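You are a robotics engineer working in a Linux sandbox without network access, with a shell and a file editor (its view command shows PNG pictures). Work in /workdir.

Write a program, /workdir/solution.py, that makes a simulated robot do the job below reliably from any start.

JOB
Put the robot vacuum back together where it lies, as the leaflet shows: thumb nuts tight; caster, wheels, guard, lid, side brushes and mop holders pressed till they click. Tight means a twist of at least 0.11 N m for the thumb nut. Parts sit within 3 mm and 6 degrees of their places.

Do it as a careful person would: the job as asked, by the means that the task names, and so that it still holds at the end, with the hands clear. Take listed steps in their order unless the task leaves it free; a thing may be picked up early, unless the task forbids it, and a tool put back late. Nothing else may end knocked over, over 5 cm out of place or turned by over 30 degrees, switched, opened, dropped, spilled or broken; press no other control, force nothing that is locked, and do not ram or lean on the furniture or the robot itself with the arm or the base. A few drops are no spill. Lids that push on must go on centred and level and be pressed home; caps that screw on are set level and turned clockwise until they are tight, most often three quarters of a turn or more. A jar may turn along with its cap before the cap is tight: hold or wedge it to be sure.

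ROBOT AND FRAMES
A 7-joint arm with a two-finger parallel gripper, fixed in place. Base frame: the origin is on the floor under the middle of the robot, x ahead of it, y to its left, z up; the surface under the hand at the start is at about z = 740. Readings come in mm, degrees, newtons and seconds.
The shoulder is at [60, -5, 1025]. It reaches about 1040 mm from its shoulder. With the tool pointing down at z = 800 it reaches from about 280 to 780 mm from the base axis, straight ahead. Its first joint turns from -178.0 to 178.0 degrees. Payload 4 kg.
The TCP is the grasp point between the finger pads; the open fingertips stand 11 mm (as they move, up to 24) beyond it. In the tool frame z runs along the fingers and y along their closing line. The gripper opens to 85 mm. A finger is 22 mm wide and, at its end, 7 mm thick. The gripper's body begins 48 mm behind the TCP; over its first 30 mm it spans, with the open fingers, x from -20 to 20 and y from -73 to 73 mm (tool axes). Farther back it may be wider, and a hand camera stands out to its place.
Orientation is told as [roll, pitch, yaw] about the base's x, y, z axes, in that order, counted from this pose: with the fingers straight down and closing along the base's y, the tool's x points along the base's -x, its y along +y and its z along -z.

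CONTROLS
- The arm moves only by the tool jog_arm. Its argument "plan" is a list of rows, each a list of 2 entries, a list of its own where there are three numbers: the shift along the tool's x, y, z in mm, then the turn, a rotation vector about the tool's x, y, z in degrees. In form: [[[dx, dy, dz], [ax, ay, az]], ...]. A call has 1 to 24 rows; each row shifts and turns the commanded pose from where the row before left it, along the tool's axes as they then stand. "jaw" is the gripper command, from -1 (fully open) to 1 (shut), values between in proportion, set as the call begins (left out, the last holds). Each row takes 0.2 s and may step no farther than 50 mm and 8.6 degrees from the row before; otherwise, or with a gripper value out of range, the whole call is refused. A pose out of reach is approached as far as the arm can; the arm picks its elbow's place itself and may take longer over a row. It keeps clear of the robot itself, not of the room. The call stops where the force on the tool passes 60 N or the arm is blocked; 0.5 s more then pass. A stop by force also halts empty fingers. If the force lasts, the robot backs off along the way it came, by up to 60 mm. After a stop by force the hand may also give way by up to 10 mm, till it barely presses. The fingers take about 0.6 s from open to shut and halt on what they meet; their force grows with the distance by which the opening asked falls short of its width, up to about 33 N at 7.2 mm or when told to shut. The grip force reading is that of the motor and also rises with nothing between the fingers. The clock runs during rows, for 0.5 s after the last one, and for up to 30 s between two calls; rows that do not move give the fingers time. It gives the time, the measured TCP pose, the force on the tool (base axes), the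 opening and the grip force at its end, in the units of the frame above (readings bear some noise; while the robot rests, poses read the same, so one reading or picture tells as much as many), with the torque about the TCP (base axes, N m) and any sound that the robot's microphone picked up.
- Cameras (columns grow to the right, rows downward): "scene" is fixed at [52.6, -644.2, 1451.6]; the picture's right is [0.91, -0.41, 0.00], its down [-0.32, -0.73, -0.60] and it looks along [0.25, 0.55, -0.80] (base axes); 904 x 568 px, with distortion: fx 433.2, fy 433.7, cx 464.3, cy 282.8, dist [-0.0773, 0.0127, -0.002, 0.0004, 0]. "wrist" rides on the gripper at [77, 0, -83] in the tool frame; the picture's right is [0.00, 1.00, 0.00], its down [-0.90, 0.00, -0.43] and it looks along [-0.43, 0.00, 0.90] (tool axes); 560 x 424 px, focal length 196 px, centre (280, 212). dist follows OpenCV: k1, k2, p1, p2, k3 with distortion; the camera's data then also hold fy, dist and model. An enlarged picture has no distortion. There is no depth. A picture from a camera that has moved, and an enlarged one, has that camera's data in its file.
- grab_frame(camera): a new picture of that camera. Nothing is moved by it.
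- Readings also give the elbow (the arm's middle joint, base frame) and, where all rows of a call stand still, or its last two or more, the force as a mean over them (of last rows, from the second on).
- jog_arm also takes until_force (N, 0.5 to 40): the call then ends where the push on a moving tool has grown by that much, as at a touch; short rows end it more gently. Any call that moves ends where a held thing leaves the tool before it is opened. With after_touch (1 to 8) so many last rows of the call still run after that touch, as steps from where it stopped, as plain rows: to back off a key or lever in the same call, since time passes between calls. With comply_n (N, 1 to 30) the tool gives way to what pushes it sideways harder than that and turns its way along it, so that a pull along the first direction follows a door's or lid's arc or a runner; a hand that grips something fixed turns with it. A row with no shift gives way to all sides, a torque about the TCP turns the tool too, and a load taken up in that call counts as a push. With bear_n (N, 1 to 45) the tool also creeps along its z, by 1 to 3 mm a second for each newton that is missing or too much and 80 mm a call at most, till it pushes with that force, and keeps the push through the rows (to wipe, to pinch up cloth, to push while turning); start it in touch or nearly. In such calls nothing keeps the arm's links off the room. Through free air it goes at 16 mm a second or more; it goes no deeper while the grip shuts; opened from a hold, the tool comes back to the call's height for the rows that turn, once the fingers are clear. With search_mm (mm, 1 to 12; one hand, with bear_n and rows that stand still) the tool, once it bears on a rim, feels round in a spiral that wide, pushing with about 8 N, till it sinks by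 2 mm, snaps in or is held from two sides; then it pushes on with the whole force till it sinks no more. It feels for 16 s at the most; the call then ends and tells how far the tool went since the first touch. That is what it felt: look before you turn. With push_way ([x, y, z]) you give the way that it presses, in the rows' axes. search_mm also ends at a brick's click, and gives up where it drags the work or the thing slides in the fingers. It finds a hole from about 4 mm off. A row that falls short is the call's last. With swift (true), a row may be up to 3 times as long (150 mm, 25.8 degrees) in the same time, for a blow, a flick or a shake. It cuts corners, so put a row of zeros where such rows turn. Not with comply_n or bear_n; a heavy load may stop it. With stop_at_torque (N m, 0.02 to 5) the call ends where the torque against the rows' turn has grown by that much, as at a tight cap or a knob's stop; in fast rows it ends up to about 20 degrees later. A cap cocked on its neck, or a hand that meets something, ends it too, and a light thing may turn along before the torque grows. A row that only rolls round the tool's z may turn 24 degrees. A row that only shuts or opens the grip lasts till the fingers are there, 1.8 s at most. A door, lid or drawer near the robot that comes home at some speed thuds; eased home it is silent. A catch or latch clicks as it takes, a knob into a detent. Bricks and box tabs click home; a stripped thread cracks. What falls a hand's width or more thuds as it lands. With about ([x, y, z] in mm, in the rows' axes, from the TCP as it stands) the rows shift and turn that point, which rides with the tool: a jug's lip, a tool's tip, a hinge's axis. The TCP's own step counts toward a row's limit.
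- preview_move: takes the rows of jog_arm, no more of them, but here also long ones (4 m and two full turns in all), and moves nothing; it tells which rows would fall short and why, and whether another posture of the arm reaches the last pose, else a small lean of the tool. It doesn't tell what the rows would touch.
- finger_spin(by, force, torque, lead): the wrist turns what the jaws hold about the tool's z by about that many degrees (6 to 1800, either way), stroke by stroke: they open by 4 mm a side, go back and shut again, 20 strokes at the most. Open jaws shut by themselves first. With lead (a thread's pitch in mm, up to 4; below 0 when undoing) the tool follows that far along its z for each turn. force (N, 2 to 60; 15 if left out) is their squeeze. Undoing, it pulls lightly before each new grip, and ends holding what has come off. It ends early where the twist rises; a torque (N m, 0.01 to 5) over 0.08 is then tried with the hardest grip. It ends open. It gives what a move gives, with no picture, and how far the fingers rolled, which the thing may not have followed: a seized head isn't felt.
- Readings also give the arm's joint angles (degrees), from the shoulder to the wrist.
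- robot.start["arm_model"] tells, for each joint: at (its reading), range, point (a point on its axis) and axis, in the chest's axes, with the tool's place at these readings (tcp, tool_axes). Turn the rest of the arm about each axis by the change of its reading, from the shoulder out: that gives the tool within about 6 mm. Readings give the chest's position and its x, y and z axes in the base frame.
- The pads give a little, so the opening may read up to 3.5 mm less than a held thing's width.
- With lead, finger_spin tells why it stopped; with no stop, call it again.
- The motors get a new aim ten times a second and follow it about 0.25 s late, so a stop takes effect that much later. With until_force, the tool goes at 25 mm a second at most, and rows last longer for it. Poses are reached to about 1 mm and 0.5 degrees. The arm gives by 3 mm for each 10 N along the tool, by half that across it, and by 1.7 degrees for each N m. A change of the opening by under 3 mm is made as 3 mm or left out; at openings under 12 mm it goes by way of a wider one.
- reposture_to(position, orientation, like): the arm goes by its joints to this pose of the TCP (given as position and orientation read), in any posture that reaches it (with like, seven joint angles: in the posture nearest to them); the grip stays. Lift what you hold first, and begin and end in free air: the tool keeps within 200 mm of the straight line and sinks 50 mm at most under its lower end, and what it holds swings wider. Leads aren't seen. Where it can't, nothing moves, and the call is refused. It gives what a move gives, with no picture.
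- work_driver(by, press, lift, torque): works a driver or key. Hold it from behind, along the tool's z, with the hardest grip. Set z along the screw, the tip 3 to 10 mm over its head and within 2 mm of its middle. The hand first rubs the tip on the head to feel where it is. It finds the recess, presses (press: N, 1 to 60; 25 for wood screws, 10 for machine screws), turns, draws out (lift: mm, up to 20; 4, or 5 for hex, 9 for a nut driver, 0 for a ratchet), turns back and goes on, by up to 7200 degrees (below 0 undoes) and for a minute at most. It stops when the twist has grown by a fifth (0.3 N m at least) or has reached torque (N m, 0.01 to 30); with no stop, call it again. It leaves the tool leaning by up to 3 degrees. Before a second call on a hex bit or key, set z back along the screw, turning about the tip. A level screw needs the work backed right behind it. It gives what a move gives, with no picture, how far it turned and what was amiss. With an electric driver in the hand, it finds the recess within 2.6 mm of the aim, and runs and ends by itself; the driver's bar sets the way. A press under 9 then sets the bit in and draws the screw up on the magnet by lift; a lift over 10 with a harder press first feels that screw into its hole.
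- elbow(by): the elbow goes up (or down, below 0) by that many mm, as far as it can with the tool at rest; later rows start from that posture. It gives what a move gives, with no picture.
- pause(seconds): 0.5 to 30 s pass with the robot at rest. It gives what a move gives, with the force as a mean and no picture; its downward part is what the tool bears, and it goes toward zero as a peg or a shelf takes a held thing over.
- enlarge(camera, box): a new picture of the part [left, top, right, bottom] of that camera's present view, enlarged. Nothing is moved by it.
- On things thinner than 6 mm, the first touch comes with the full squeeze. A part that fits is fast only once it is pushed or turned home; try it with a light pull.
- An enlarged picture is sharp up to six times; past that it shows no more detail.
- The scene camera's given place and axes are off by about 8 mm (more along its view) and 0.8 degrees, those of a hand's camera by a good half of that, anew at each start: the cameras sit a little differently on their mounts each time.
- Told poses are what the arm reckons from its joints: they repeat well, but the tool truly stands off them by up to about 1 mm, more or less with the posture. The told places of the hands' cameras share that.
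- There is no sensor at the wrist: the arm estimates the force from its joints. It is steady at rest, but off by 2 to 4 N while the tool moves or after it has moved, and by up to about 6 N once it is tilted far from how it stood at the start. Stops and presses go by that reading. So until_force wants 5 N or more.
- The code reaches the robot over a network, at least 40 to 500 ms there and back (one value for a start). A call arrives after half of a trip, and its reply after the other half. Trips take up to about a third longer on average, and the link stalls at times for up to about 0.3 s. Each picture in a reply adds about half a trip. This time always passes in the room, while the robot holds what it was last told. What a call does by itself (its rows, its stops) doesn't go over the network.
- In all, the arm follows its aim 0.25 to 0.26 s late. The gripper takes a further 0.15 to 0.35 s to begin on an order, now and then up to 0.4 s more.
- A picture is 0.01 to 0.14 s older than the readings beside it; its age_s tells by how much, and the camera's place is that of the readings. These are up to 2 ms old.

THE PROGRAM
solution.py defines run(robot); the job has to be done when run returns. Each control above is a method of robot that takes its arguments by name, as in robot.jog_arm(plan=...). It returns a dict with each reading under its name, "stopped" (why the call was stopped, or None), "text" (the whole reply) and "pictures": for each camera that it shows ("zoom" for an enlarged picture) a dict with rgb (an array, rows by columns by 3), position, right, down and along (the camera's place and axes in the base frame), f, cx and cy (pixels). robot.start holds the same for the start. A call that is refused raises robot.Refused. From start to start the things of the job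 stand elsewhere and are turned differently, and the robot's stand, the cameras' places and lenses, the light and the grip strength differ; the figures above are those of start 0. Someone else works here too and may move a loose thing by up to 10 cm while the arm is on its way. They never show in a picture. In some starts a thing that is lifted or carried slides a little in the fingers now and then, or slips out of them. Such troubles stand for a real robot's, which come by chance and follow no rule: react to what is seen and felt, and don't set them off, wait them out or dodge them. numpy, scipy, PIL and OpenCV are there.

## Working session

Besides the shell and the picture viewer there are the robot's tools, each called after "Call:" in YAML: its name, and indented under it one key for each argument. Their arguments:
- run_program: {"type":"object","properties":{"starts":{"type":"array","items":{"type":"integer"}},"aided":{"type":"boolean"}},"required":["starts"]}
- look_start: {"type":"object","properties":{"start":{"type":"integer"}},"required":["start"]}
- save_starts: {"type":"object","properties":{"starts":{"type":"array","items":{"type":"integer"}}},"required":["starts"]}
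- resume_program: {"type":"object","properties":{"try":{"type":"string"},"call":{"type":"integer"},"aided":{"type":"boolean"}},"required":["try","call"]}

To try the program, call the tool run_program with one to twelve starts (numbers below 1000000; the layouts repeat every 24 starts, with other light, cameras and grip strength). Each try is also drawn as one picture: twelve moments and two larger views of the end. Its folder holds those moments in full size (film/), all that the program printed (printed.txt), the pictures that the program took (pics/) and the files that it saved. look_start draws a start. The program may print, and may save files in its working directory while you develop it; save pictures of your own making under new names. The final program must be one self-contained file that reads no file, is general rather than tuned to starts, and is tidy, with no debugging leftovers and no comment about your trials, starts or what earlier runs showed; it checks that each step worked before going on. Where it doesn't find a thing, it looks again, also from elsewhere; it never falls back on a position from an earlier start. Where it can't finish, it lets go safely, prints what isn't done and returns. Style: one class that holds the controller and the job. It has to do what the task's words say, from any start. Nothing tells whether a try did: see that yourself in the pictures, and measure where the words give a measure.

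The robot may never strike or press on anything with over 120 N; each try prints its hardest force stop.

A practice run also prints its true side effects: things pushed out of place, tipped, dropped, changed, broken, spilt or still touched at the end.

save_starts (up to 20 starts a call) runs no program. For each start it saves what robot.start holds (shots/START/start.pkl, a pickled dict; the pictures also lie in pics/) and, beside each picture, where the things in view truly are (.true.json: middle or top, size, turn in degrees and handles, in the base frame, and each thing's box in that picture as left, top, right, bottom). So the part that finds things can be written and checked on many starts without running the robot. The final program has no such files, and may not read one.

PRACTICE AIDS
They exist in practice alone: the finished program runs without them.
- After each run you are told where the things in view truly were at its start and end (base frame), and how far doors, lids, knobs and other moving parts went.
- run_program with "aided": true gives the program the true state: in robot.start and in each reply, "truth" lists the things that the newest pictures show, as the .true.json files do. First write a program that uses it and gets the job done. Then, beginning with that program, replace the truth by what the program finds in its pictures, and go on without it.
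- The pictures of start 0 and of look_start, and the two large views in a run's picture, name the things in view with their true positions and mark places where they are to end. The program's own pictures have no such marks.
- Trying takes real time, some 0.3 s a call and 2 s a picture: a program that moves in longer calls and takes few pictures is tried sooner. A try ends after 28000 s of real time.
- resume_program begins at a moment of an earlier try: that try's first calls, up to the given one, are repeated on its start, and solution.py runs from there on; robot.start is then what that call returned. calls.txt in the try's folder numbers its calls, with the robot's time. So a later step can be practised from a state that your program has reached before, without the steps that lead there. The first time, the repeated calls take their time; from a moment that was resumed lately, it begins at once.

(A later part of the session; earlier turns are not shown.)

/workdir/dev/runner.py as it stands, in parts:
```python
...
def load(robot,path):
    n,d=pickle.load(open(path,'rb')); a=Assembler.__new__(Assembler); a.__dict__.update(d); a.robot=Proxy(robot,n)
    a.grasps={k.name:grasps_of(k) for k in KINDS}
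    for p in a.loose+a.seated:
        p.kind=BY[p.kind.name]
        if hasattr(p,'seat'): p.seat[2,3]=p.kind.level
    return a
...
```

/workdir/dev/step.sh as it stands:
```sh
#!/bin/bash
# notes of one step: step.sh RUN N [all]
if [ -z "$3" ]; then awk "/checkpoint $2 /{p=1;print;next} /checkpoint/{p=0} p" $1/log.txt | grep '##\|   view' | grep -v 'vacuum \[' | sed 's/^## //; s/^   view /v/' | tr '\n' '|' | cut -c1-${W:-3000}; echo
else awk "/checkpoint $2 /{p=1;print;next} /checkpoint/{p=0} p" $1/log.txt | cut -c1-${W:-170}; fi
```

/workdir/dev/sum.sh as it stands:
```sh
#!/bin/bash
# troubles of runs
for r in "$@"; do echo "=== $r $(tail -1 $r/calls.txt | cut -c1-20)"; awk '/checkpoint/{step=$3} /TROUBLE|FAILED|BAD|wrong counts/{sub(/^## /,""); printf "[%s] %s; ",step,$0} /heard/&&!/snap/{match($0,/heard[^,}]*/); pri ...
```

Call:
run_program:
  starts: [1,4,6,7,17,21]
  aided: true

```text
start 1: the program ran to its end; ended at 1895 s after 911 calls; force stops 0; side effects: rv holder1 is still touched; picture: runs/014_start1/film.png
truly, at the start (base frame, mm): robot vacuum middle [580.0, 20.0, 780.0], turned -90.0 degrees; battery pack middle [559.0, 572.0, 755.0], turned -107.0 degrees; battery cover middle [622.0, 421.0, 747.0], turned -87.0 degrees; brush roller middle [405.0, 401.0, 754.0], turned 82.0 degrees; water cartridge middle [424.0, -466.0, 756.0], turned 0.0 degrees; dust cassette middle [435.0, -214.0, 760.0], turned -95.0 degrees; foam filter middle [525.0, -240.0, 746.0], turned -1.0 degrees; pleated filter middle [424.0, -351.0, 747.0], turned 105.0 degrees; mop pad middle [725.0, -217.0, 747.0], turned -62.0 degrees; mop pad middle [816.0, -305.0, 747.0], turned -77.0 degrees; thumb nut middle [866.0, 364.0, 746.0],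 turned -133.0 degrees; thumb nut middle [482.0, 464.0, 746.0], turned 66.0 degrees; ball caster middle [656.0, 282.0, 755.0], turned -3.0 degrees; drive wheel middle [742.0, 255.0, 758.0], turned -7.0 degrees; drive wheel middle [802.0, 462.0, 758.0], turned -41.0 degrees; roller guard middle [496.0, 318.0, 748.0], turned -97.0 degrees
truly, at the end (base frame, mm): robot vacuum middle [581.0, 20.0, 780.0], turned -90.0 degrees; battery cover middle [661.0, 19.0, 813.0], turned -90.0 degrees; brush roller middle [581.0, 20.0, 793.0], turned 90.0 degrees; water cartridge middle [524.0, 20.0, 800.0], turned 90.0 degrees; dust cassette middle [472.0, 19.0, 786.0], turned 90.0 degrees; mop pad middle [725.0, -217.0, 747.0], turned -62.0 degrees; mop pad middle [816.0, -305.0, 747.0], turned -77.0 degrees; thumb nut middle [662.0, -31.0, 822.0], turned 79.0 degrees; thumb nut middle [661.0, 71.0, 816.0], turned -173.0 degrees; ball caster middle [713.0, 20.0, 807.0], turned 90.0 degrees; drive wheel middle [743.0, 255.0, 758.0], turned -7.0 degrees; drive wheel middle [802.0, 462.0, 758.0], turned -41.0 degrees; roller guard middle [581.0, 20.0, 810.0], turned -90.0 degrees; side brush middle [677.0, 134.0, 814.0], turned 91.0 degrees; side brush middle [671.0, -90.0, 814.0], turned -149.0 degrees; cassette lid middle [472.0, 19.0, 812.0], turned 90.0 degrees
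BAD SEAT thumb nut False 6.0
BAD SEAT foam filter True -2.4
BAD SEAT pleated filter True -4.4
14 drive wheel the hand cannot get at it
15 drive wheel the hand cannot get at it
16 mop holder it does not go into its seat

start 4: the program ran to its end; ended at 2238 s after 1096 calls; force stops 0; side effects: rv brush1 is still touched; picture: runs/014_start4/film.png
truly, at the start (base frame, mm): robot vacuum middle [567.0, 210.0, 780.0], turned -89.0 degrees; battery pack middle [763.0, 503.0, 755.0], turned -108.0 degrees; battery cover middle [642.0, 686.0, 747.0], turned 176.0 degrees; brush roller middle [346.0, 502.0, 754.0], turned -90.0 degrees; water cartridge middle [678.0, -287.0, 756.0], turned 2.0 degrees; dust cassette middle [366.0, -50.0, 760.0], turned 48.0 degrees; foam filter middle [481.0, -45.0, 746.0], turned -103.0 degrees; pleated filter middle [461.0, -179.0, 747.0], turned -163.0 degrees; mop pad middle [717.0, -5.0, 747.0], turned -92.0 degrees; mop pad middle [696.0, -83.0, 747.0], turned -89.0 degrees; thumb nut middle [696.0, 443.0, 746.0], turned 27.0 degrees; thumb nut middle [672.0, 557.0, 746.0], turned -68.0 degrees; ball caster middle [337.0, 620.0, 755.0], turned 15.0 degrees; drive wheel middle [588.0, 460.0, 758.0], turned -105.0 degrees; drive wheel middle [383.0, 787.0, 758.0], turned 16.0 degrees; roller guard middle [461.0, 570.0, 748.0], turned -82.0 degrees
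truly, at the end (base frame, mm): robot vacuum middle [567.0, 210.0, 780.0], turned -89.0 degrees; battery cover middle [647.0, 213.0, 813.0], turned -89.0 degrees; brush roller middle [568.0, 211.0, 793.0], turned -89.0 degrees; water cartridge middle [510.0, 209.0, 800.0], turned 91.0 degrees; dust cassette middle [458.0, 208.0, 786.0], turned 91.0 degrees; mop pad middle [717.0, -5.0, 747.0], turned -92.0 degrees; mop pad middle [696.0, -83.0, 747.0], turned -89.0 degrees; thumb nut middle [648.0, 161.0, 816.0], turned -17.0 degrees; thumb nut middle [658.0, 288.0, 812.0], turned 151.0 degrees; ball caster middle [442.0, 400.0, 755.0], turned 54.0 degrees; drive wheel middle [588.0, 460.0, 758.0], turned -105.0 degrees; roller guard middle [567.0, 210.0, 811.0], turned -89.0 degrees; side brush middle [669.0, 306.0, 884.0], turned -30.0 degrees; side brush middle [668.0, 314.0, 814.0], turned -30.0 degrees; cassette lid middle [458.0, 208.0, 812.0], turned 91.0 degrees; mop holder middle [566.0, -28.0, 748.0], turned -83.0 degrees
1 ball caster the arm was stopped on its way
BAD SEAT thumb nut False -1.8
7 roller guard it is not to be seen
BAD SEAT foam filter True -2.0
BAD SEAT pleated filter True -3.6
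11 cassette lid it is not to be seen
12 side brush it does not go into its seat

start 6: the program ran to its end; ended at 703 s after 454 calls; force stops 0; side effects: rv nut1 is still touched; picture: runs/014_start6/film.png
truly, at the start (base frame, mm): robot vacuum middle [588.0, -74.0, 780.0], turned -178.0 degrees; battery pack middle [665.0, 419.0, 755.0], turned 144.0 degrees; battery cover middle [477.0, 460.0, 747.0], turned 96.0 degrees; brush roller middle [346.0, 139.0, 754.0], turned -88.0 degrees; water cartridge middle [420.0, -385.0, 756.0], turned -88.0 degrees; dust cassette middle [359.0, -273.0, 760.0], turned -85.0 degrees; foam filter middle [486.0, -333.0, 746.0], turned -68.0 degrees; pleated filter middle [435.0, -504.0, 747.0], turned -68.0 degrees; mop pad middle [710.0, -331.0, 747.0], turned -160.0 degrees; mop pad middle [683.0, -426.0, 747.0], turned -59.0 degrees; thumb nut middle [353.0, 398.0, 746.0], turned -179.0 degrees; thumb nut middle [575.0, 380.0, 746.0], turned 153.0 degrees; ball caster middle [526.0, 310.0, 755.0], turned 97.0 degrees; drive wheel middle [701.0, 166.0, 758.0], turned 139.0 degrees; drive wheel middle [703.0, 274.0, 758.0], turned 94.0 degrees; roller guard middle [439.0, 219.0, 748.0], turned -85.0 degrees
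truly, at the end (base frame, mm): robot vacuum middle [588.0, -74.0, 780.0], turned -178.0 degrees; battery cover middle [591.0, -153.0, 813.0], turned 2.0 degrees; brush roller middle [346.0, 139.0, 754.0], turned -88.0 degrees; water cartridge middle [587.0, -16.0, 800.0], turned 2.0 degrees; dust cassette middle [359.0, -273.0, 760.0], turned -85.0 degrees; foam filter middle [486.0, -333.0, 746.0], turned -68.0 degrees; pleated filter middle [435.0, -504.0, 747.0], turned -68.0 degrees; mop pad middle [710.0, -331.0, 747.0], turned -160.0 degrees; mop pad middle [683.0, -426.0, 747.0], turned -59.0 degrees; thumb nut middle [575.0, 379.0, 793.0], turned 41.0 degrees; thumb nut middle [679.0, -153.0, 812.0], turned -78.0 degrees; ball caster middle [592.0, -206.0, 807.0], turned 92.0 degrees; drive wheel middle [701.0, 166.0, 758.0], turned 139.0 degrees; drive wheel middle [703.0, 274.0, 758.0], turned 94.0 degrees; roller guard middle [439.0, 219.0, 748.0], turned -85.0 degrees; side brush middle [601.0, -643.0, 748.0], turned -167.0 degrees
BAD SEAT thumb nut False -1.9
5 thumb nut something is in the way on the table

start 7: the program ran to its end; ended at 1299 s after 717 calls; force stops 0; side effects: rv guard is still touched; picture: runs/014_start7/film.png
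truly, at the start (base frame, mm): robot vacuum middle [487.0, 215.0, 780.0], turned -89.0 degrees; battery pack middle [454.0, 431.0, 755.0], turned -177.0 degrees; battery cover middle [439.0, 557.0, 747.0], turned -84.0 degrees; brush roller middle [246.0, 463.0, 754.0], turned 83.0 degrees; water cartridge middle [787.0, -45.0, 756.0], turned -176.0 degrees; dust cassette middle [256.0, 3.0, 760.0], turned -77.0 degrees; foam filter middle [356.0, -37.0, 746.0], turned -106.0 degrees; pleated filter middle [269.0, -110.0, 747.0], turned -91.0 degrees; mop pad middle [620.0, -14.0, 747.0], turned -101.0 degrees; mop pad middle [562.0, -149.0, 747.0], turned -79.0 degrees; thumb nut middle [422.0, 773.0, 746.0], turned -65.0 degrees; thumb nut middle [306.0, 752.0, 746.0], turned -125.0 degrees; ball caster middle [253.0, 692.0, 755.0], turned 95.0 degrees; drive wheel middle [583.0, 483.0, 758.0], turned -135.0 degrees; drive wheel middle [667.0, 607.0, 758.0], turned 87.0 degrees; roller guard middle [344.0, 566.0, 748.0], turned -88.0 degrees
truly, at the end (base frame, mm): robot vacuum middle [490.0, 210.0, 780.0], turned -89.0 degrees; battery pack middle [454.0, 431.0, 755.0], turned -177.0 degrees; battery cover middle [569.0, 210.0, 813.0], turned -89.0 degrees; brush roller middle [490.0, 209.0, 793.0], turned 91.0 degrees; water cartridge middle [432.0, 209.0, 800.0], turned -89.0 degrees; dust cassette middle [256.0, 3.0, 760.0], turned -77.0 degrees; foam filter middle [356.0, -37.0, 746.0], turned -106.0 degrees; pleated filter middle [269.0, -110.0, 747.0], turned -91.0 degrees; mop pad middle [620.0, -14.0, 747.0], turned -101.0 degrees; mop pad middle [562.0, -149.0, 747.0], turned -79.0 degrees; thumb nut middle [571.0, 160.0, 822.0], turned -128.0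 degrees; thumb nut middle [586.0, 234.0, 816.0], turned -119.0 degrees; ball caster middle [622.0, 212.0, 807.0], turned -89.0 degrees; drive wheel middle [583.0, 483.0, 758.0], turned -135.0 degrees; drive wheel middle [667.0, 607.0, 758.0], turned 87.0 degrees; roller guard middle [491.0, 215.0, 872.0], turned -89.0 degrees
2 battery pack the fingers met something
BAD SEAT thumb nut False -1.9
BAD SEAT thumb nut False 5.9
6 brush roller it is not to be seen
7 roller guard the vacuum is not where it was

start 17: the program ran to its end; ended at 1591 s after 837 calls; force stops 1, the hardest at 61 N; side effects: none; picture: runs/014_start17/film.png
truly, at the start (base frame, mm): robot vacuum middle [514.0, -75.0, 780.0], turned -90.0 degrees; battery pack middle [553.0, 151.0, 755.0], turned 12.0 degrees; battery cover middle [651.0, 453.0, 747.0], turned 170.0 degrees; brush roller middle [360.0, 213.0, 754.0], turned -94.0 degrees; water cartridge middle [375.0, -436.0, 756.0], turned 22.0 degrees; dust cassette middle [375.0, -316.0, 760.0], turned -85.0 degrees; foam filter middle [708.0, -417.0, 746.0], turned -124.0 degrees; pleated filter middle [470.0, -413.0, 747.0], turned -103.0 degrees; mop pad middle [702.0, -298.0, 747.0], turned -67.0 degrees; mop pad middle [834.0, -614.0, 747.0], turned -97.0 degrees; thumb nut middle [434.0, 489.0, 746.0], turned -64.0 degrees; thumb nut middle [648.0, 370.0, 746.0], turned 165.0 degrees; ball caster middle [636.0, 140.0, 755.0], turned -81.0 degrees; drive wheel middle [759.0, 167.0, 758.0], turned -95.0 degrees; drive wheel middle [551.0, 323.0, 758.0], turned -127.0 degrees; roller guard middle [441.0, 235.0, 748.0], turned -85.0 degrees
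truly, at the end (base frame, mm): robot vacuum middle [515.0, -74.0, 780.0], turned -90.0 degrees; battery cover middle [594.0, -73.0, 813.0], turned 90.0 degrees; brush roller middle [515.0, -74.0, 793.0], turned 90.0 degrees; water cartridge middle [457.0, -74.0, 800.0], turned 90.0 degrees; dust cassette middle [406.0, -74.0, 786.0], turned -90.0 degrees; mop pad middle [427.0, 19.0, 817.0], turned -37.0 degrees; mop pad middle [428.0, -167.0, 817.0], turned 38.0 degrees; thumb nut middle [595.0, -125.0, 816.0], turned -28.0 degrees; thumb nut middle [594.0, -23.0, 818.0], turned -119.0 degrees; ball caster middle [647.0, -73.0, 807.0], turned 91.0 degrees; drive wheel middle [514.0, 53.0, 807.0], turned 91.0 degrees; drive wheel middle [515.0, -201.0, 807.0], turned 91.0 degrees; roller guard middle [515.0, -74.0, 810.0], turned 90.0 degrees; side brush middle [617.0, 28.0, 814.0], turned -30.0 degrees; side brush middle [604.0, -184.0, 814.0], turned -150.0 degrees; cassette lid middle [406.0, -74.0, 812.0], turned -90.0 degrees
BAD SEAT thumb nut False 2.5
BAD SEAT thumb nut False 0.6
BAD SEAT foam filter True -2.1
BAD SEAT pleated filter True -3.6

start 21: the program ran to its end; ended at 1136 s after 629 calls; force stops 0; side effects: rv guard is still touched; picture: runs/014_start21/film.png
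truly, at the start (base frame, mm): robot vacuum middle [389.0, -290.0, 780.0], turned -135.0 degrees; battery pack middle [690.0, -223.0, 755.0], turned -72.0 degrees; battery cover middle [653.0, 118.0, 747.0], turned 169.0 degrees; brush roller middle [468.0, 34.0, 754.0], turned -144.0 degrees; water cartridge middle [52.0, -568.0, 756.0], turned -127.0 degrees; dust cassette middle [109.0, -351.0, 760.0], turned -147.0 degrees; foam filter middle [190.0, -440.0, 746.0], turned -144.0 degrees; pleated filter middle [-23.0, -657.0, 747.0], turned 74.0 degrees; mop pad middle [125.0, -505.0, 747.0], turned 61.0 degrees; mop pad middle [314.0, -623.0, 747.0], turned 179.0 degrees; thumb nut middle [779.0, -140.0, 746.0], turned -138.0 degrees; thumb nut middle [779.0, 9.0, 746.0], turned 156.0 degrees; ball caster middle [637.0, -50.0, 755.0], turned -86.0 degrees; drive wheel middle [601.0, -145.0, 758.0], turned -166.0 degrees; drive wheel middle [707.0, -95.0, 758.0], turned 84.0 degrees; roller guard middle [536.0, -31.0, 748.0], turned -132.0 degrees
truly, at the end (base frame, mm): robot vacuum middle [390.0, -290.0, 780.0], turned -135.0 degrees; battery cover middle [447.0, -347.0, 813.0], turned 45.0 degrees; brush roller middle [390.0, -290.0, 799.0], turned -135.0 degrees; water cartridge middle [349.0, -249.0, 800.0], turned -135.0 degrees; dust cassette middle [109.0, -351.0, 760.0], turned -147.0 degrees; foam filter middle [190.0, -440.0, 746.0], turned -144.0 degrees; pleated filter middle [-23.0, -657.0, 747.0], turned 74.0 degrees; mop pad middle [125.0, -505.0, 747.0], turned 61.0 degrees; mop pad middle [314.0, -623.0, 747.0], turned 179.0 degrees; thumb nut middle [424.0, -243.0, 783.0], turned -8.0 degrees; thumb nut middle [410.0, -383.0, 822.0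], turned -126.0 degrees; ball caster middle [40.0, -561.0, 755.0], turned -66.0 degrees; drive wheel middle [601.0, -145.0, 758.0], turned -166.0 degrees; drive wheel middle [707.0, -95.0, 758.0], turned 84.0 degrees; roller guard middle [391.0, -286.0, 874.0], turned -135.0 degrees; side brush middle [158.0, -605.0, 748.0], turned 167.0 degrees
1 ball caster the arm was stopped on its way
BAD SEAT thumb nut False 9.0
BAD SEAT thumb nut False 6.3
BAD SEAT brush roller True 6.7
7 roller guard it does not go into its seat
```

```bash
cd /workdir; dev/sum.sh runs/014_start* | cut -c1-1800
```

```text
=== runs/014_start1 911 1894.5 s jog_arm
[] wrong counts {}; [1] TROUBLE ball caster it no longer lies where it was seen; [5] BAD SEAT thumb nut False 6.02; [9] BAD SEAT foam filter True -2.45; [10] BAD SEAT pleated filter True -4.37; [14] TROUBLE drive wheel the hand cannot get at it; [14] TROUBLE drive wheel the hand cannot get at it; [14] TROUBLE drive wheel the hand cannot get at it; [14] TROUBLE drive wheel the hand cannot get at it; [14] FAILED the hand cannot get at it; [15] TROUBLE drive wheel the fingers met something; [15] TROUBLE drive wheel the hand cannot get at it; [15] TROUBLE drive wheel the hand cannot get at it; [15] TROUBLE drive wheel the hand cannot get at it; [15] TROUBLE drive wheel the hand cannot get at it; [15] FAILED the hand cannot get at it; [16] TROUBLE mop holder the arm was stopped on its way; [16] TROUBLE mop holder it does not go into its seat; [16] TROUBLE mop holder it does not go into its seat; [16] TROUBLE mop holder it does not go into its seat; [16] TROUBLE mop holder it does not go into its seat; [16] FAILED it does not go into its seat; 
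=== runs/014_start17 837 1591.2 s enlarge
[] wrong counts {'battery cover': 3}; [1] TROUBLE ball caster the fingers did not close on it; [4] BAD SEAT thumb nut False 2.51; [5] BAD SEAT thumb nut False 0.60; [9] BAD SEAT foam filter True -2.07; [10] BAD SEAT pleated filter True -3.65; 
=== runs/014_start21 629 1135.4 s jog_arm
[] wrong counts {}; [1] TROUBLE ball caster the arm was stopped on its way; [1] TROUBLE ball caster the arm was stopped on its way; [1] TROUBLE ball caster the arm was stopped on its way; [1] TROUBLE ball caster the arm was stopped on its way; [1] FAILED the arm was stopped on its way; [4] TROUBLE thumb nut it does not go into its seat; [4] BAD SEAT thumb nut False 8.96; [5] BAD SEAT thumb nut False 6.29; [6] BAD SEAT brush roller True 6.70; [7] TROUBLE roller guard it does not go into its seat; [7] TROUBLE roller guard it does not go into its seat; [7] TROUBLE roller guard the arm was stopped on its way; [7] TROUBLE roller guard it does not go into its seat; [7] TROUBLE roller guard it does not go into its seat; [7] FAILED it does not go into its seat; 
=== runs/014_start4 1096 2237.7 s jog_ar
[] wrong counts {}; [1] TROUBLE ball caster the arm was stopped on its way; [1] TROUBLE ball caster the arm was stopped on its way; [1] TROUBLE ball caster the arm was stopped on its way; [1] TROUBLE ball caster the arm was stopped on its way; [1] FAILED the arm was stopped on its way; [4] BAD SEAT thumb nut False -1.83; [6] TROUBLE brush roller the fingers met something; [7] TROUBLE roller guard the arm was stopped on its way; [7] TROUBLE roller guard it is not to be seen; [7] FAILED it is not to be seen; [9] BAD SEAT foam filter True -2.02; [10] BAD SEAT pleated filter True -3.63; [11] TROUBLE cassette lid the arm was stopped on its way; [11] TROUBLE cassette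 lid it is not to be seen; [11] FAILED it is not to be seen; [12] TROUBLE side brush the arm was stopped on its way; [12] TROUBLE side brush it does not go into its seat; [12] TROUBLE side brush it does not go into its seat; [12] TROUBLE side brush it does not go into its seat; [12] TROUBLE side brush it does not go into its seat; [12] FAILED it does not go into its seat; 
=== runs/014_start6 454 702.6 s jog_arm
[] wrong counts {'foam filter': 2}; [4] TROUBLE thumb nut it does not go into its seat; [4] BAD SEAT thumb nut False -1.89; [5] TROUBLE thumb nut it has turned too far in the fingers; [5] TROUBLE thumb nut it has turned too far in the fingers; [5] TROUBLE thumb nut it has turned too far in the fingers; [5] TROUBLE thumb nut something is in the way on the table; [5] TROUBLE thumb nut something is in the way on the table; [5] TROUBLE thumb nut something is in the way on the table; [5] TROUBLE thumb nut something is in the way on the table; [5] FAILED something is in the way on the table; 
=== runs/014_start7 717 1298.4 s jog_arm
[] wrong counts {}; [2] TROUBLE battery pack the fingers met something; [2] TROUBLE battery pack the fingers met something; [2] TROUBLE battery pack the fingers met something; [2] TROUBLE battery pack the fingers met something; [2] FAILED the fingers met something; [4] BAD SEAT thumb nut False -1.86; [5] BAD SEAT thumb nut False 5.88; [6] TROUBLE brush roller the arm was stopped on its way; [6] TROUBLE brush roller it is not to be seen; [6] FAILED it is not to be seen; [7] TROUBLE roller guard the vacuum is not where it was; [7] TROUBLE roller guard the vacuum is not where it was; [7] TROUBLE roller guard the vacuum is not where it was; [7] TROUBLE roller guard the vacuum is not where it was; [7] FAILED the vacuum is not where it was; 
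```

```bash
cd /workdir; for r in 1 4 6 7 17 21; do for s in 4 5; do echo -n "S$r: "; dev/step.sh runs/014_start$r $s | tr '|' '\n' | grep -v '^v[0-9]\|forget\|approach\|move\|gripped\|####\|located' | tr '\n' '|' | cut -c1-900; echo; done; done
```

```text
S1: hold [-1.52 0.02 4.06 -0.01 1.31 0.00] 0.86|hold [-0.23 -0.09 -0.02 -0.01 -0.01 0.00] 0.92|hold [-0.10 -0.12 -0.01 -0.01 0.01 0.00] 0.95|lowered 9.50 10 -0.50|spun 6.81 900.00 None|spun 6.11 900.00 None|spun 5.79 543.00 the twist at the wrist rose to the torque asked for|pushed -0.01 False|||

S1: hold [0.90 -0.03 1.25 0.00 -1.16 -0.00] 0.80|hold [0.12 -0.02 0.01 0.00 -0.00 0.00] 0.90|set down -0.62|hold [-0.39 -0.06 -0.02 -0.00 0.02 -0.00] 0.62|hold [-0.11 -0.05 -0.02 -0.00 0.00 0.00] 0.70|hold [-3.20 0.10 2.80 0.01 -18.21 -0.00] 0.87|lowered 10.82 10 -0.50|spun 18.81 223.00 the grip shut on nothing|pushed 6.02 False|BAD SEAT thumb nut False 6.02|||

S4: hold [-6.34 -0.25 7.44 -0.04 -6.94 -0.00] 0.74|hold [-0.01 -0.13 0.00 -0.01 -0.00 -0.00] 0.75|set down -4.88|hold [0.87 -0.29 -0.64 -0.04 7.47 -0.00] 0.59|hold [-0.06 -0.16 -0.01 -0.00 -0.01 0.00] 0.48|hold [-3.07 -0.30 -0.32 -0.03 -17.68 0.00] 0.68|lowered 15.30 10 2.00|hold [-2.86 -0.02 4.74 0.01 -6.61 -0.00] 0.68|hold [-0.19 0.03 -0.01 0.00 0.00 0.00] 0.62|hold [-0.05 -0.00 -0.00 0.00 -0.00 0.00] 0.58|lowered 10.89 10 -0.50|spun 9.04 200.00 the grip shut on nothing|pushed -1.83 False|BAD SEAT thumb nut False -1.83|||

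S4: hold [-2.75 -0.25 1.52 -0.04 -6.56 0.00] 0.58|hold [-0.07 -0.24 0.00 -0.01 -0.00 -0.00] 0.68|set down -1.79|hold [-0.46 -0.02 -0.04 0.00 0.03 0.00] 0.43|hold [-0.28 -0.09 -0.02 -0.00 0.01 0.00] 0.43|hold [-0.05 0.07 -0.01 0.00 -0.01 -0.00] 0.60|lowered 10.18 10 0.14|spun 8.39 900.00 None|spun 5.49 900.00 None|spun 5.48 373.00 the twist at the wrist rose to the torque asked for|pushed 0.21 False|||

S6: hold [0.34 0.08 6.47 0.02 -0.37 0.00] 0.45|hold [-5.93 0.16 -1.53 0.01 -17.82 -0.00] 0.76|hold [-0.15 0.15 -0.01 0.00 -0.01 0.00] 0.71|lowered 12.10 10 -0.50|hold [-0.04 0.07 -0.00 0.00 -0.01 0.00] 0.71|hold [0.01 0.09 0.00 0.00 0.00 0.00] 0.68|hold [0.01 0.09 0.00 0.00 0.00 0.00] 0.69|lowered 12.39 10 -0.50|hold [0.02 0.08 0.00 0.00 0.00 0.00] 0.68|hold [0.00 0.07 0.00 0.00 0.00 0.00] 0.68|hold [0.01 0.02 0.00 0.00 -0.00 0.00] 0.72|lowered 12.15 10 -0.50|hold [0.00 0.01 0.00 -0.00 0.00 -0.00] 0.70|TROUBLE thumb nut it does not go into its seat|hold [-0.04 -0.05 0.00 -0.00 -0.01 -0.00] 0.71|set down 0.00|hold [0.27 0.16 6.34 0.03 -0.47 0.00] 0.53|hold [-2.04 0.11 -0.10 0.03 -7.15 -0.00] 0.52|hold [-4.84 0.06 -1.03 0.01 -18.47 -0.00] 0.66|lowered 9.65 10 -0.50|spun 8.24 220.00 the grip shut on nothing|pushed -1.89 False|BAD SEAT thumb nut False -1.89|||

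S6: hold [-2.18 0.33 -1.16 0.06 -6.00 -0.00] 0.69|hold [-0.17 0.17 -0.01 0.00 -0.00 0.00] 0.75|hold [-2.72 0.01 2.42 0.00 -18.14 -0.00] 0.84|TROUBLE thumb nut it has turned too far in the fingers|hold [0.13 0.12 0.02 0.00 -0.01 0.00] 0.66|set down 1.79|hold [-0.51 0.03 -0.79 0.01 0.63 -0.00] 0.51|hold [-1.75 0.29 -0.77 0.05 -6.76 -0.00] 0.64|hold [-0.08 0.22 -0.00 0.01 -0.01 0.00] 0.66|lowered 15.97 10 1.45|hold [-0.03 0.07 0.00 0.00 -0.02 0.00] 0.63|hold [-0.01 -0.01 0.01 -0.00 -0.02 -0.00] 0.63|hold [-2.60 0.00 2.52 0.01 -18.81 -0.00] 0.80|TROUBLE thumb nut it has turned too far in the fingers|hold [-0.66 -0.06 0.01 -0.01 -8.25 -0.00] 0.81|set down 2.35|hold [-3.55 0.20 2.30 0.05 -18.10 -0.01] 0.55|hold [-3.66 0.22 -1.23 0.04 -18.75 -0.00] 0.73|TROUBLE thumb nut it has turned too far in the fingers|hold [-0.04 -0.01 -0.00 -0.00 0.00 -0.00] 0.72|set down 5.31|TROUBLE thumb nut something is 

S7: hold [-2.83 0.06 1.25 -0.01 -5.39 0.00] 0.80|hold [-0.14 0.04 -0.01 0.00 0.01 0.00] 0.84|set down -1.80|hold [-2.44 0.04 -1.33 0.02 -5.95 -0.00] 0.80|hold [-0.06 0.05 -0.00 0.00 -0.00 0.00] 0.70|hold [-0.02 0.01 -0.00 -0.00 -0.01 -0.00] 0.78|lowered 15.41 10 1.67|hold [-0.01 -0.01 0.00 -0.00 -0.00 -0.00] 0.74|hold [0.01 -0.00 0.00 -0.00 -0.01 -0.00] 0.77|hold [0.00 -0.00 0.00 -0.00 -0.01 -0.00] 0.77|lowered 15.58 10 1.67|hold [-0.03 0.00 0.00 -0.00 -0.01 -0.00] 0.69|hold [-2.70 0.13 4.40 0.03 -6.40 -0.00] 0.83|hold [-0.32 -0.05 -0.02 -0.00 0.01 -0.00] 0.78|lowered 11.35 10 -0.50|spun 13.25 341.00 the grip shut on nothing|pushed -1.86 False|BAD SEAT thumb nut False -1.86|||

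S7: hold [-0.36 0.11 -0.03 0.01 0.02 0.00] 0.92|hold [-0.22 0.13 -0.02 0.00 0.00 0.00] 0.88|set down -0.28|hold [-2.40 0.08 -1.26 0.01 -6.20 -0.00] 0.68|hold [-0.06 0.04 -0.00 0.00 0.00 0.00] 0.73|hold [-0.03 0.00 0.00 -0.00 -0.00 -0.00] 0.65|lowered 15.15 10 1.44|hold [-0.85 -0.01 0.07 -0.00 -6.47 -0.00] 0.76|hold [-1.69 -0.13 2.33 -0.02 -7.24 0.00] 0.85|hold [0.72 0.14 -0.56 0.01 7.98 0.00] 0.75|lowered 13.25 10 0.11|hold [-1.28 0.08 2.40 0.01 0.59 0.00] 0.85|hold [-1.29 -0.02 2.00 0.01 0.63 0.00] 0.92|hold [-0.07 -0.03 -0.01 0.00 0.01 0.00] 0.94|lowered 8.35 10 -0.50|spun 15.47 573.00 the grip shut on nothing|pushed 5.88 False|BAD SEAT thumb nut False 5.88|||

S17: hold [-0.96 0.42 0.40 0.05 -7.43 -0.00] 0.75|hold [0.13 0.11 0.01 0.01 0.00 0.00] 0.76|hold [-0.01 0.04 -0.00 0.00 0.01 0.00] 0.69|lowered 9.82 10 0.08|spun 11.56 930.00 None|spun 17.11 399.00 the grip shut on nothing|pushed 2.51 False|BAD SEAT thumb nut False 2.51|||

S17: hold [1.27 -0.00 0.03 0.01 6.99 0.00] 0.59|hold [-0.14 0.02 -0.01 0.00 0.02 -0.00] 0.77|hold [-0.02 0.03 -0.00 -0.00 0.01 0.00] 0.67|lowered 9.84 10 0.49|spun 11.40 910.00 None|spun 11.23 900.00 None|spun 15.75 234.00 the grip shut on nothing|pushed 0.60 False|BAD SEAT thumb nut False 0.60|||

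S21: hold [-2.45 0.25 1.88 0.03 -6.40 -0.00] 0.63|hold [-2.90 0.11 4.59 0.01 0.86 0.00] 0.73|set down -5.12|hold [-1.99 0.55 -0.63 0.08 -6.87 -0.00] 0.67|hold [-1.18 0.11 2.08 0.03 0.86 0.00] 0.79|hold [-0.08 0.01 -0.01 0.01 0.01 0.00] 0.74|lowered 13.20 10 -0.50|hold [-0.02 0.01 -0.00 0.01 0.01 0.00] 0.74|hold [-0.00 0.00 -0.00 0.01 0.01 0.00] 0.74|hold [0.02 0.00 -0.00 0.01 0.01 0.00] 0.74|lowered 13.84 10 -0.50|hold [-0.04 -0.02 -0.01 0.00 0.01 0.00] 0.74|hold [0.03 -0.02 -0.00 0.00 0.01 0.00] 0.74|hold [0.02 0.02 -0.00 0.01 0.00 0.00] 0.74|lowered 12.53 10 -0.50|hold [-0.03 0.00 -0.00 0.00 -0.01 0.00] 0.76|TROUBLE thumb nut it does not go into its seat|hold [-0.03 0.01 -0.00 0.00 -0.01 0.00] 0.74|set down -0.71|hold [-3.76 0.29 2.50 0.03 -18.24 -0.00] 0.80|hold [0.11 0.09 0.01 0.00 -0.01 0.00] 0.72|hold [-0.10 -0.03 -0.00 -0.00 -0.00 0.00] 0.80|lowered 11.24 10 -0.50|spun 11.35 220.00 the

S21: hold [-2.26 0.47 -0.87 0.06 -6.39 -0.00] 0.63|hold [-1.17 0.13 1.84 0.03 0.65 0.00] 0.77|hold [-0.09 0.05 -0.01 0.00 0.01 0.00] 0.73|lowered 13.60 10 -0.50|hold [0.16 -0.03 0.02 0.00 -0.03 0.00] 0.64|hold [-2.17 0.01 2.18 -0.00 -6.52 0.00] 0.70|hold [-0.03 0.00 -0.01 -0.00 0.27 0.00] 0.77|lowered 10.02 10 -0.50|spun 18.11 249.00 the grip shut on nothing|pushed 6.29 False|BAD SEAT thumb nut False 6.29|||
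```

```bash
cd /workdir; for r in 1 4 7 21; do echo S$r; grep -B3 'TROUBLE.*arm was stopped' runs/014_start$r/log.txt | grep -v '^--\|   view' | sed 's/F \[/F[/; s/^   //' | cut -c1-210 | awk 'NR<=4 || NR>12' | head -16; done
```

```text
S1
t1399 [493.00 113.20 835.10] lean 1 F[0.30 -0.80 0.90] w 33.50 0.10 j3 3 j7 2 err 2.5  
t1401 [489.70 111.10 877.60] lean 1 F[0.50 0.40 -0.90] w 34.00 0.00 j3 3 j7 3 err 6.2  
t1402 [490.70 110.00 863.40] lean 1 F[-0.40 0.30 -0.60] w 0.00 27.60 j3 2 j7 4 err 6.8  
## TROUBLE mop holder the arm was stopped on its way
S4
## move ball caster final False tilt 60 skew 0
t276 [421.20 385.60 869.80] lean 30 F[1.40 0.60 -1.30] w 85.10 0.10 j3 -10 j7 2 err 0.6  
t277 [449.80 414.70 845.20] lean 30 F[1.60 1.40 -1.90] w 85.10 0.10 j3 3 j7 8 err 20.9  {'out of reach, approached as far as the arm can': 'row 2 (row 2: joint 6 at its end (1 is at the shoulder); short by 21.0
## TROUBLE ball caster the arm was stopped on its way
t294 [391.00 340.40 896.30] lean 11 F[0.90 -0.10 0.70] w 85.10 0.00 j3 2 j7 2 err 46.4  
## TROUBLE ball caster the arm was stopped on its way
t980 [566.60 209.30 827.80] lean 0 F[0.80 1.10 -0.80] w 68.00 0.00 j3 -3 j7 66 err 1.9  
t982 [564.60 206.20 870.60] lean 0 F[1.60 1.20 -0.10] w 68.00 0.10 j3 -4 j7 66 err 6.4  
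t983 [565.10 206.30 852.50] lean 0 F[0.60 1.00 -0.40] w 41.90 0.00 j3 -4 j7 66 err 6.3  
## TROUBLE roller guard the arm was stopped on its way
t1422 [457.10 207.50 833.00] lean 1 F[1.90 0.30 -1.10] w 50.20 0.10 j3 -9 j7 -34 err 4.0  
t1423 [453.20 207.80 874.10] lean 1 F[2.20 0.20 -0.90] w 50.20 0.00 j3 -9 j7 -34 err 6.0  
t1425 [454.00 206.90 855.80] lean 1 F[2.20 1.00 0.20] w 0.00 28.20 j3 -9 j7 -33 err 7.1  
## TROUBLE cassette lid the arm was stopped on its way
t1705 [664.90 319.40 840.40] lean 15 F[2.70 -1.20 0.20] w 36.00 0.10 j3 -0 j7 2 err 7.8  
t1707 [659.20 311.00 876.90] lean 15 F[0.90 0.40 -1.10] w 36.00 0.00 j3 -0 j7 2 err 6.1  
S7
t857 [488.90 214.50 809.00] lean 0 F[-0.10 0.00 0.50] w 33.20 0.00 j3 -7 j7 59 err 0.7  
t858 [487.30 207.50 842.70] lean 1 F[-0.80 -0.70 -25.00] w 33.20 0.00 j3 -8 j7 60 err 17.3  
t860 [489.80 209.90 862.90] lean 1 F[-1.90 -0.70 1.60] w 26.80 33.10 j3 -8 j7 60 err 7.1  
## TROUBLE brush roller the arm was stopped on its way
S21
## move ball caster final False tilt 60 skew 0
t273 [55.80 -561.30 869.60] lean 30 F[0.20 0.60 0.80] w 84.80 0.00 j3 12 j7 24 err 0.7  
t274 [55.30 -583.50 844.70] lean 30 F[0.40 0.40 0.70] w 84.80 0.00 j3 12 j7 24 err 11.9  {'out of reach, approached as far as the arm can': 'row 1 (row 1: joint 6 at its end (1 is at the shoulder); short by 12.
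## TROUBLE ball caster the arm was stopped on its way
t290 [36.90 -483.40 896.40] lean 11 F[0.40 -1.00 0.30] w 84.80 0.10 j3 14 j7 11 err 46.0  
## TROUBLE ball caster the arm was stopped on its way
## TROUBLE roller guard it does not go into its seat
t884 [383.40 -294.80 882.90] lean 2 F[-0.20 0.00 -1.10] w 58.00 28.80 j3 -15 j7 80 err 6.7  
t887 [517.70 -125.90 871.80] lean 1 F[0.30 -0.10 -1.20] w 58.00 28.40 j3 -7 j7 29 err 7.3  
## TROUBLE roller guard the arm was stopped on its way
```

```bash
cd /workdir; python3 - <<'E'
import re,glob
import numpy as np
for r in sorted(glob.glob('runs/014_*')):
    out=[];name='';k=0
    for l in open(r+'/log.txt'):
        if l.startswith('## gripped'): name=l.split()[3]; k=0
        if l.startswith('## hold'):
            v=np.array(re.search(r'\[(.*?)\]',l).group(1).split(),float); k+=1
            if name!='nut' and (abs(v[2])>1.3 or abs(v[4])>2.5 or abs(v[0])>2): out.append(f"{name}#{k} x{v[0]:.1f} z{v[2]:.1f} p{v[4]:.0f} s{l.split()[-1]}")
    print(r[5:],'; '.join(out))
E
```

```text
014_start1 cartridge#2 x-0.4 z1.4 p2 s0.97; filter#1 x-0.1 z3.0 p-2 s0.50; filter#2 x-1.9 z3.0 p-4 s0.87; filter#3 x-5.6 z9.5 p-18 s0.96; lid#1 x2.1 z-1.7 p0 s0.86
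014_start17 cartridge#2 x0.3 z0.7 p3 s0.98; caster#2 x0.2 z3.1 p-1 s0.99; caster#2 x-0.7 z5.7 p1 s0.83; guard#2 x0.2 z4.2 p0 s0.80; filter#1 x-2.7 z6.0 p-20 s0.92; filter#1 x-0.6 z2.3 p-2 s0.56; wheel#1 x0.0 z1.3 p1 s0.78; pad#1 x1.2 z0.8 p-3 s0.77
014_start21 guard#4 x0.5 z0.2 p3 s0.79
014_start4 cover#1 x-0.1 z1.6 p-0 s1.00; filter#1 x-0.7 z2.4 p-0 s0.50; filter#2 x-1.9 z2.9 p-4 s0.87; filter#3 x-2.2 z4.0 p-6 s0.86
014_start6 cartridge#2 x-1.0 z1.5 p-1 s0.96; caster#1 x-3.0 z-0.8 p-4 s0.94; caster#2 x-0.5 z2.0 p2 s0.92; cover#2 x-0.1 z-1.6 p-3 s0.89
014_start7 caster#2 x-0.9 z1.9 p1 s0.96; roller#1 x0.2 z2.7 p1 s0.87
```

```bash
cd /workdir; python3 - <<'E'
import re,glob,collections,pickle
D=collections.defaultdict(list)
for r in sorted(glob.glob('runs/014_*')):
    cur=None
    for l in open(r+'/log.txt'):
        if l.startswith('## move') and 'final True' in l: cur=[r[14:]+':']; D[' '.join(l.split()[2:4])].append(cur)
        elif cur is None: continue
        elif l.startswith('## lowered'): w=l.split(); cur.append('L%.1f'%float(w[2])+('(%.0f)'%float(w[3]) if len(w)>3 and len(cur)==1 else ''))
        elif l.startswith('## searched'): cur.append('S%.1f'%float(l.split()[2])+('*' if 'sank' in l else '?')+''.join(re.findall(r'\[(.*?), (.*?),',l) and ['[%s,%s]'%re.findall(r'\[(.*?), (.*?),',l)[0]]))
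        elif l.startswith('## pushed'): cur.append('P%.1f'%float(l.split()[2])+('c' if 'True' in l else '')); cur=None
        elif 'TROUBLE' in l: cur.append('T'); cur=None
for k,v in D.items():
    if k!='thumb nut': print(k,' | '.join(' '.join(c) for c in v if len(c)>2)[:900])
s=pickle.load(open('shots/0/start.pkl','rb')); print(s['arm_model']['range'])
E
grep -h 'searched' runs/014_*/log.txt | sed 's/.*\] *//' | sort | uniq -c; grep -h -o "'out of reach.*" runs/014_*/log.txt | cut -c1-330 | sort | uniq | head -5
```

```text
water cartridge 1: L-17.8(-4) P-0.4 | 17: L-17.8(-4) P0.0 | 21: L-17.6(-4) P0.2 | 4: L-17.5(-4) P-0.2 | 6: L-19.6(-4) P-0.4 | 7: L-14.2(-4) P-0.0
ball caster 1: L-13.6(-4) P-0.4c | 17: L-18.9(-4) P-0.1c | 6: L-1.4(-4) S-15.6*[-2.9,-0.9] L-15.6 P-0.2c | 7: L-1.4(-4) S-16.6*[-4.5,1.4] L-16.7 P-0.0c
battery pack 1: L-12.1(-4) P-0.6 | 17: L-14.9(-4) P-0.0 | 21: L-15.1(-4) P-0.4 | 4: L-13.0(-4) P0.0 | 6: L-2.4(-4) S-13.1*[-0.9,-0.6] L-13.2 P-0.3
battery cover 1: L0.5(10) P-0.3 | 17: L0.8(10) P0.3 | 21: L0.6(10) P-0.1 | 4: L14.2(10) S0.6*[-0.2,-0.6] L0.6 P-0.0 | 6: L14.8(10) S1.3*[0.2,0.1] L1.3 P-0.4 | 7: L14.3(10) S0.4*[-2.1,-0.5] L0.4 P-0.1
brush roller 1: L-10.5(-8) P-0.1 | 17: L-10.1(-8) P0.4 | 21: L-11.2(-8) P6.7 | 4: L-10.4(-8) P0.1 | 7: L-7.2(-8) S-30.3?[-0.4,-1.3] L-30.3 T
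roller guard 1: L-2.4(-2) P-1.2c | 17: L-2.3(-2) P0.7c | 21: L4.9(-2) S2.9?[-2.5,0.9] L2.5 L4.8 S3.8*[-1.0,-0.4] L3.5 L5.3 S3.0?[-2.4,-0.9] L2.8 T | 21: L4.7(-2) S1.9*[-0.8,-1.8] L2.0 L4.8 S3.7*[-0.3,-0.5] L3.4 L5.0 S2.0?[-1.1,-2.6] L1.8 T | 21: L4.8(-2) S1.8?[-0.4,-1.4] L1.9 L4.9 S3.7*[-0.4,-0.6] L3.3 L5.1 S3.3?[-3.9,-1.0] L3.5 T | 21: L5.1(-2) S2.5?[-2.0,-0.5] L2.6 L5.3 S2.6?[-3.0,-0.9] L2.7 L5.0 S3.8?[-1.7,2.0] L3.6 T | 4: L-2.2(-2) S-2.9?[-0.9,0.2] L-3.0 T
dust cassette 1: L-20.1(-4) P0.4 | 17: L-21.0(-4) P0.5 | 4: L-20.1(-4) P0.3
foam filter 1: L-15.3(-4) P-2.5 | 17: L-4.2(-3) P-2.1 | 4: L-11.3(-4) P-2.0
pleated filter 1: L-4.9(-4) P-4.4 | 17: L-4.9(-4) P-3.6 | 4: L0.5(-4) S-5.8*[-3.5,-1.3] L-5.8 P-3.6
cassette lid 1: L-1.0(-1) S-2.2*[-0.1,0.3] L-2.2 P-0.3c | 17: L-1.8(-1) P0.2c | 4: L-1.1(-1) S-1.4?[-2.2,0.2] L-2.7 T
side brush 1: L0.9(5) P-0.3c | 1: L5.5(5) S1.3*[0.3,0.8] L1.2 P-0.3c | 17: L1.1(5) P-0.1c | 17: L5.8(5) S1.7*[0.6,-0.1] L1.6 P-0.1c | 4: L7.2(5) S6.3?[3.7,2.3] L4.7 T | 4: L16.6(5) S16.3?[-2.9,-0.7] L15.6 L14.8 S14.4?[1.0,-4.0] L14.4 L14.4 S14.3?[0.9,-4.3] L14.2 T | 4: L14.9(5) S14.9?[-2.8,-1.2] L14.9 L15.0 S14.9?[1.2,-4.2] L14.8 L15.0 S15.0?[1.6,-3.8] L15.0 T | 4: L15.7(5) S15.3?[1.4,-4.2] L15.0 L14.9 S14.9?[-3.0,-1.2] L14.9 L15.1 S14.9?[1.5,-3.9] L15.0 T | 4: L15.3(5) S15.3?[-2.4,-2.1] L15.2 L15.2 S15.0?[1.5,-3.9] L14.9 L15.2 S15.0?[0.7,-4.7] L14.9 T
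mop holder 1: L6.8(5) S3.8?[0.0,0.1] L-0.0 T | 1: L16.1(5) S16.1?[0.1,-3.7] L16.1 L17.4 S17.1?[0.2,-4.2] L17.1 L17.4 S17.3?[0.3,-3.9] L17.3 T | 1: L16.8(5) S16.5?[0.1,-3.8] L16.4 L17.0 S17.1?[0.7,-3.6] L17.1 L17.2 S17.5?[0.2,-3.7] L17.5 T | 1: L16.5(5) S16.3?[-4.1,0.3] L16.4 L17.4 S17.3?[0.7,-3.9] L17.4 L17.4 S17.4?[1.2,-3.7] L17.5 T | 1: L15.9(5) S15.9?[-0.5,-3.7] L16.1 L17.1 S17.4?[-0.2,-3.9] L17.4 L17.1 S17.0?[0.0,-3.9] L17.2 T | 17: L6.3(5) S3.7*[0.1,0.2] L3.9 P-0.6c | 17: L5.0(5) P-0.5c
drive wheel 17: L-29.4(-4) P-0.0c | 17: L-29.4(-4) P-0.7c
mop pad 17: L3.8(13) P-0.5 | 17: L3.9(13) P-0.6
[[-175.0, 175.0], [-126.0, 126.0], [-175.0, 175.0], [2.0, 145.0], [-175.0, 175.0], [-117.0, 117.0], [-175.0, 175.0]]
     37 
     15 it sank and bears again, or is held from t
'out of reach, approached as far as the arm can': 'row 1 (row 1: joint 6 at its end (1 is at the shoulder); short by 12.0 mm and 0.0 degrees)'}
'out of reach, approached as far as the arm can': 'row 1 (row 1: joint 6 at its end (1 is at the shoulder); short by 5.0 mm and 0.0 degrees)'}
'out of reach, approached as far as the arm can': 'row 2 (row 2: joint 6 at its end (1 is at the shoulder); short by 20.0 mm and 0.0 degrees)'}
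'out of reach, approached as far as the arm can': 'row 2 (row 2: joint 6 at its end (1 is at the shoulder); short by 21.0 mm and 0.0 degrees)'}
```

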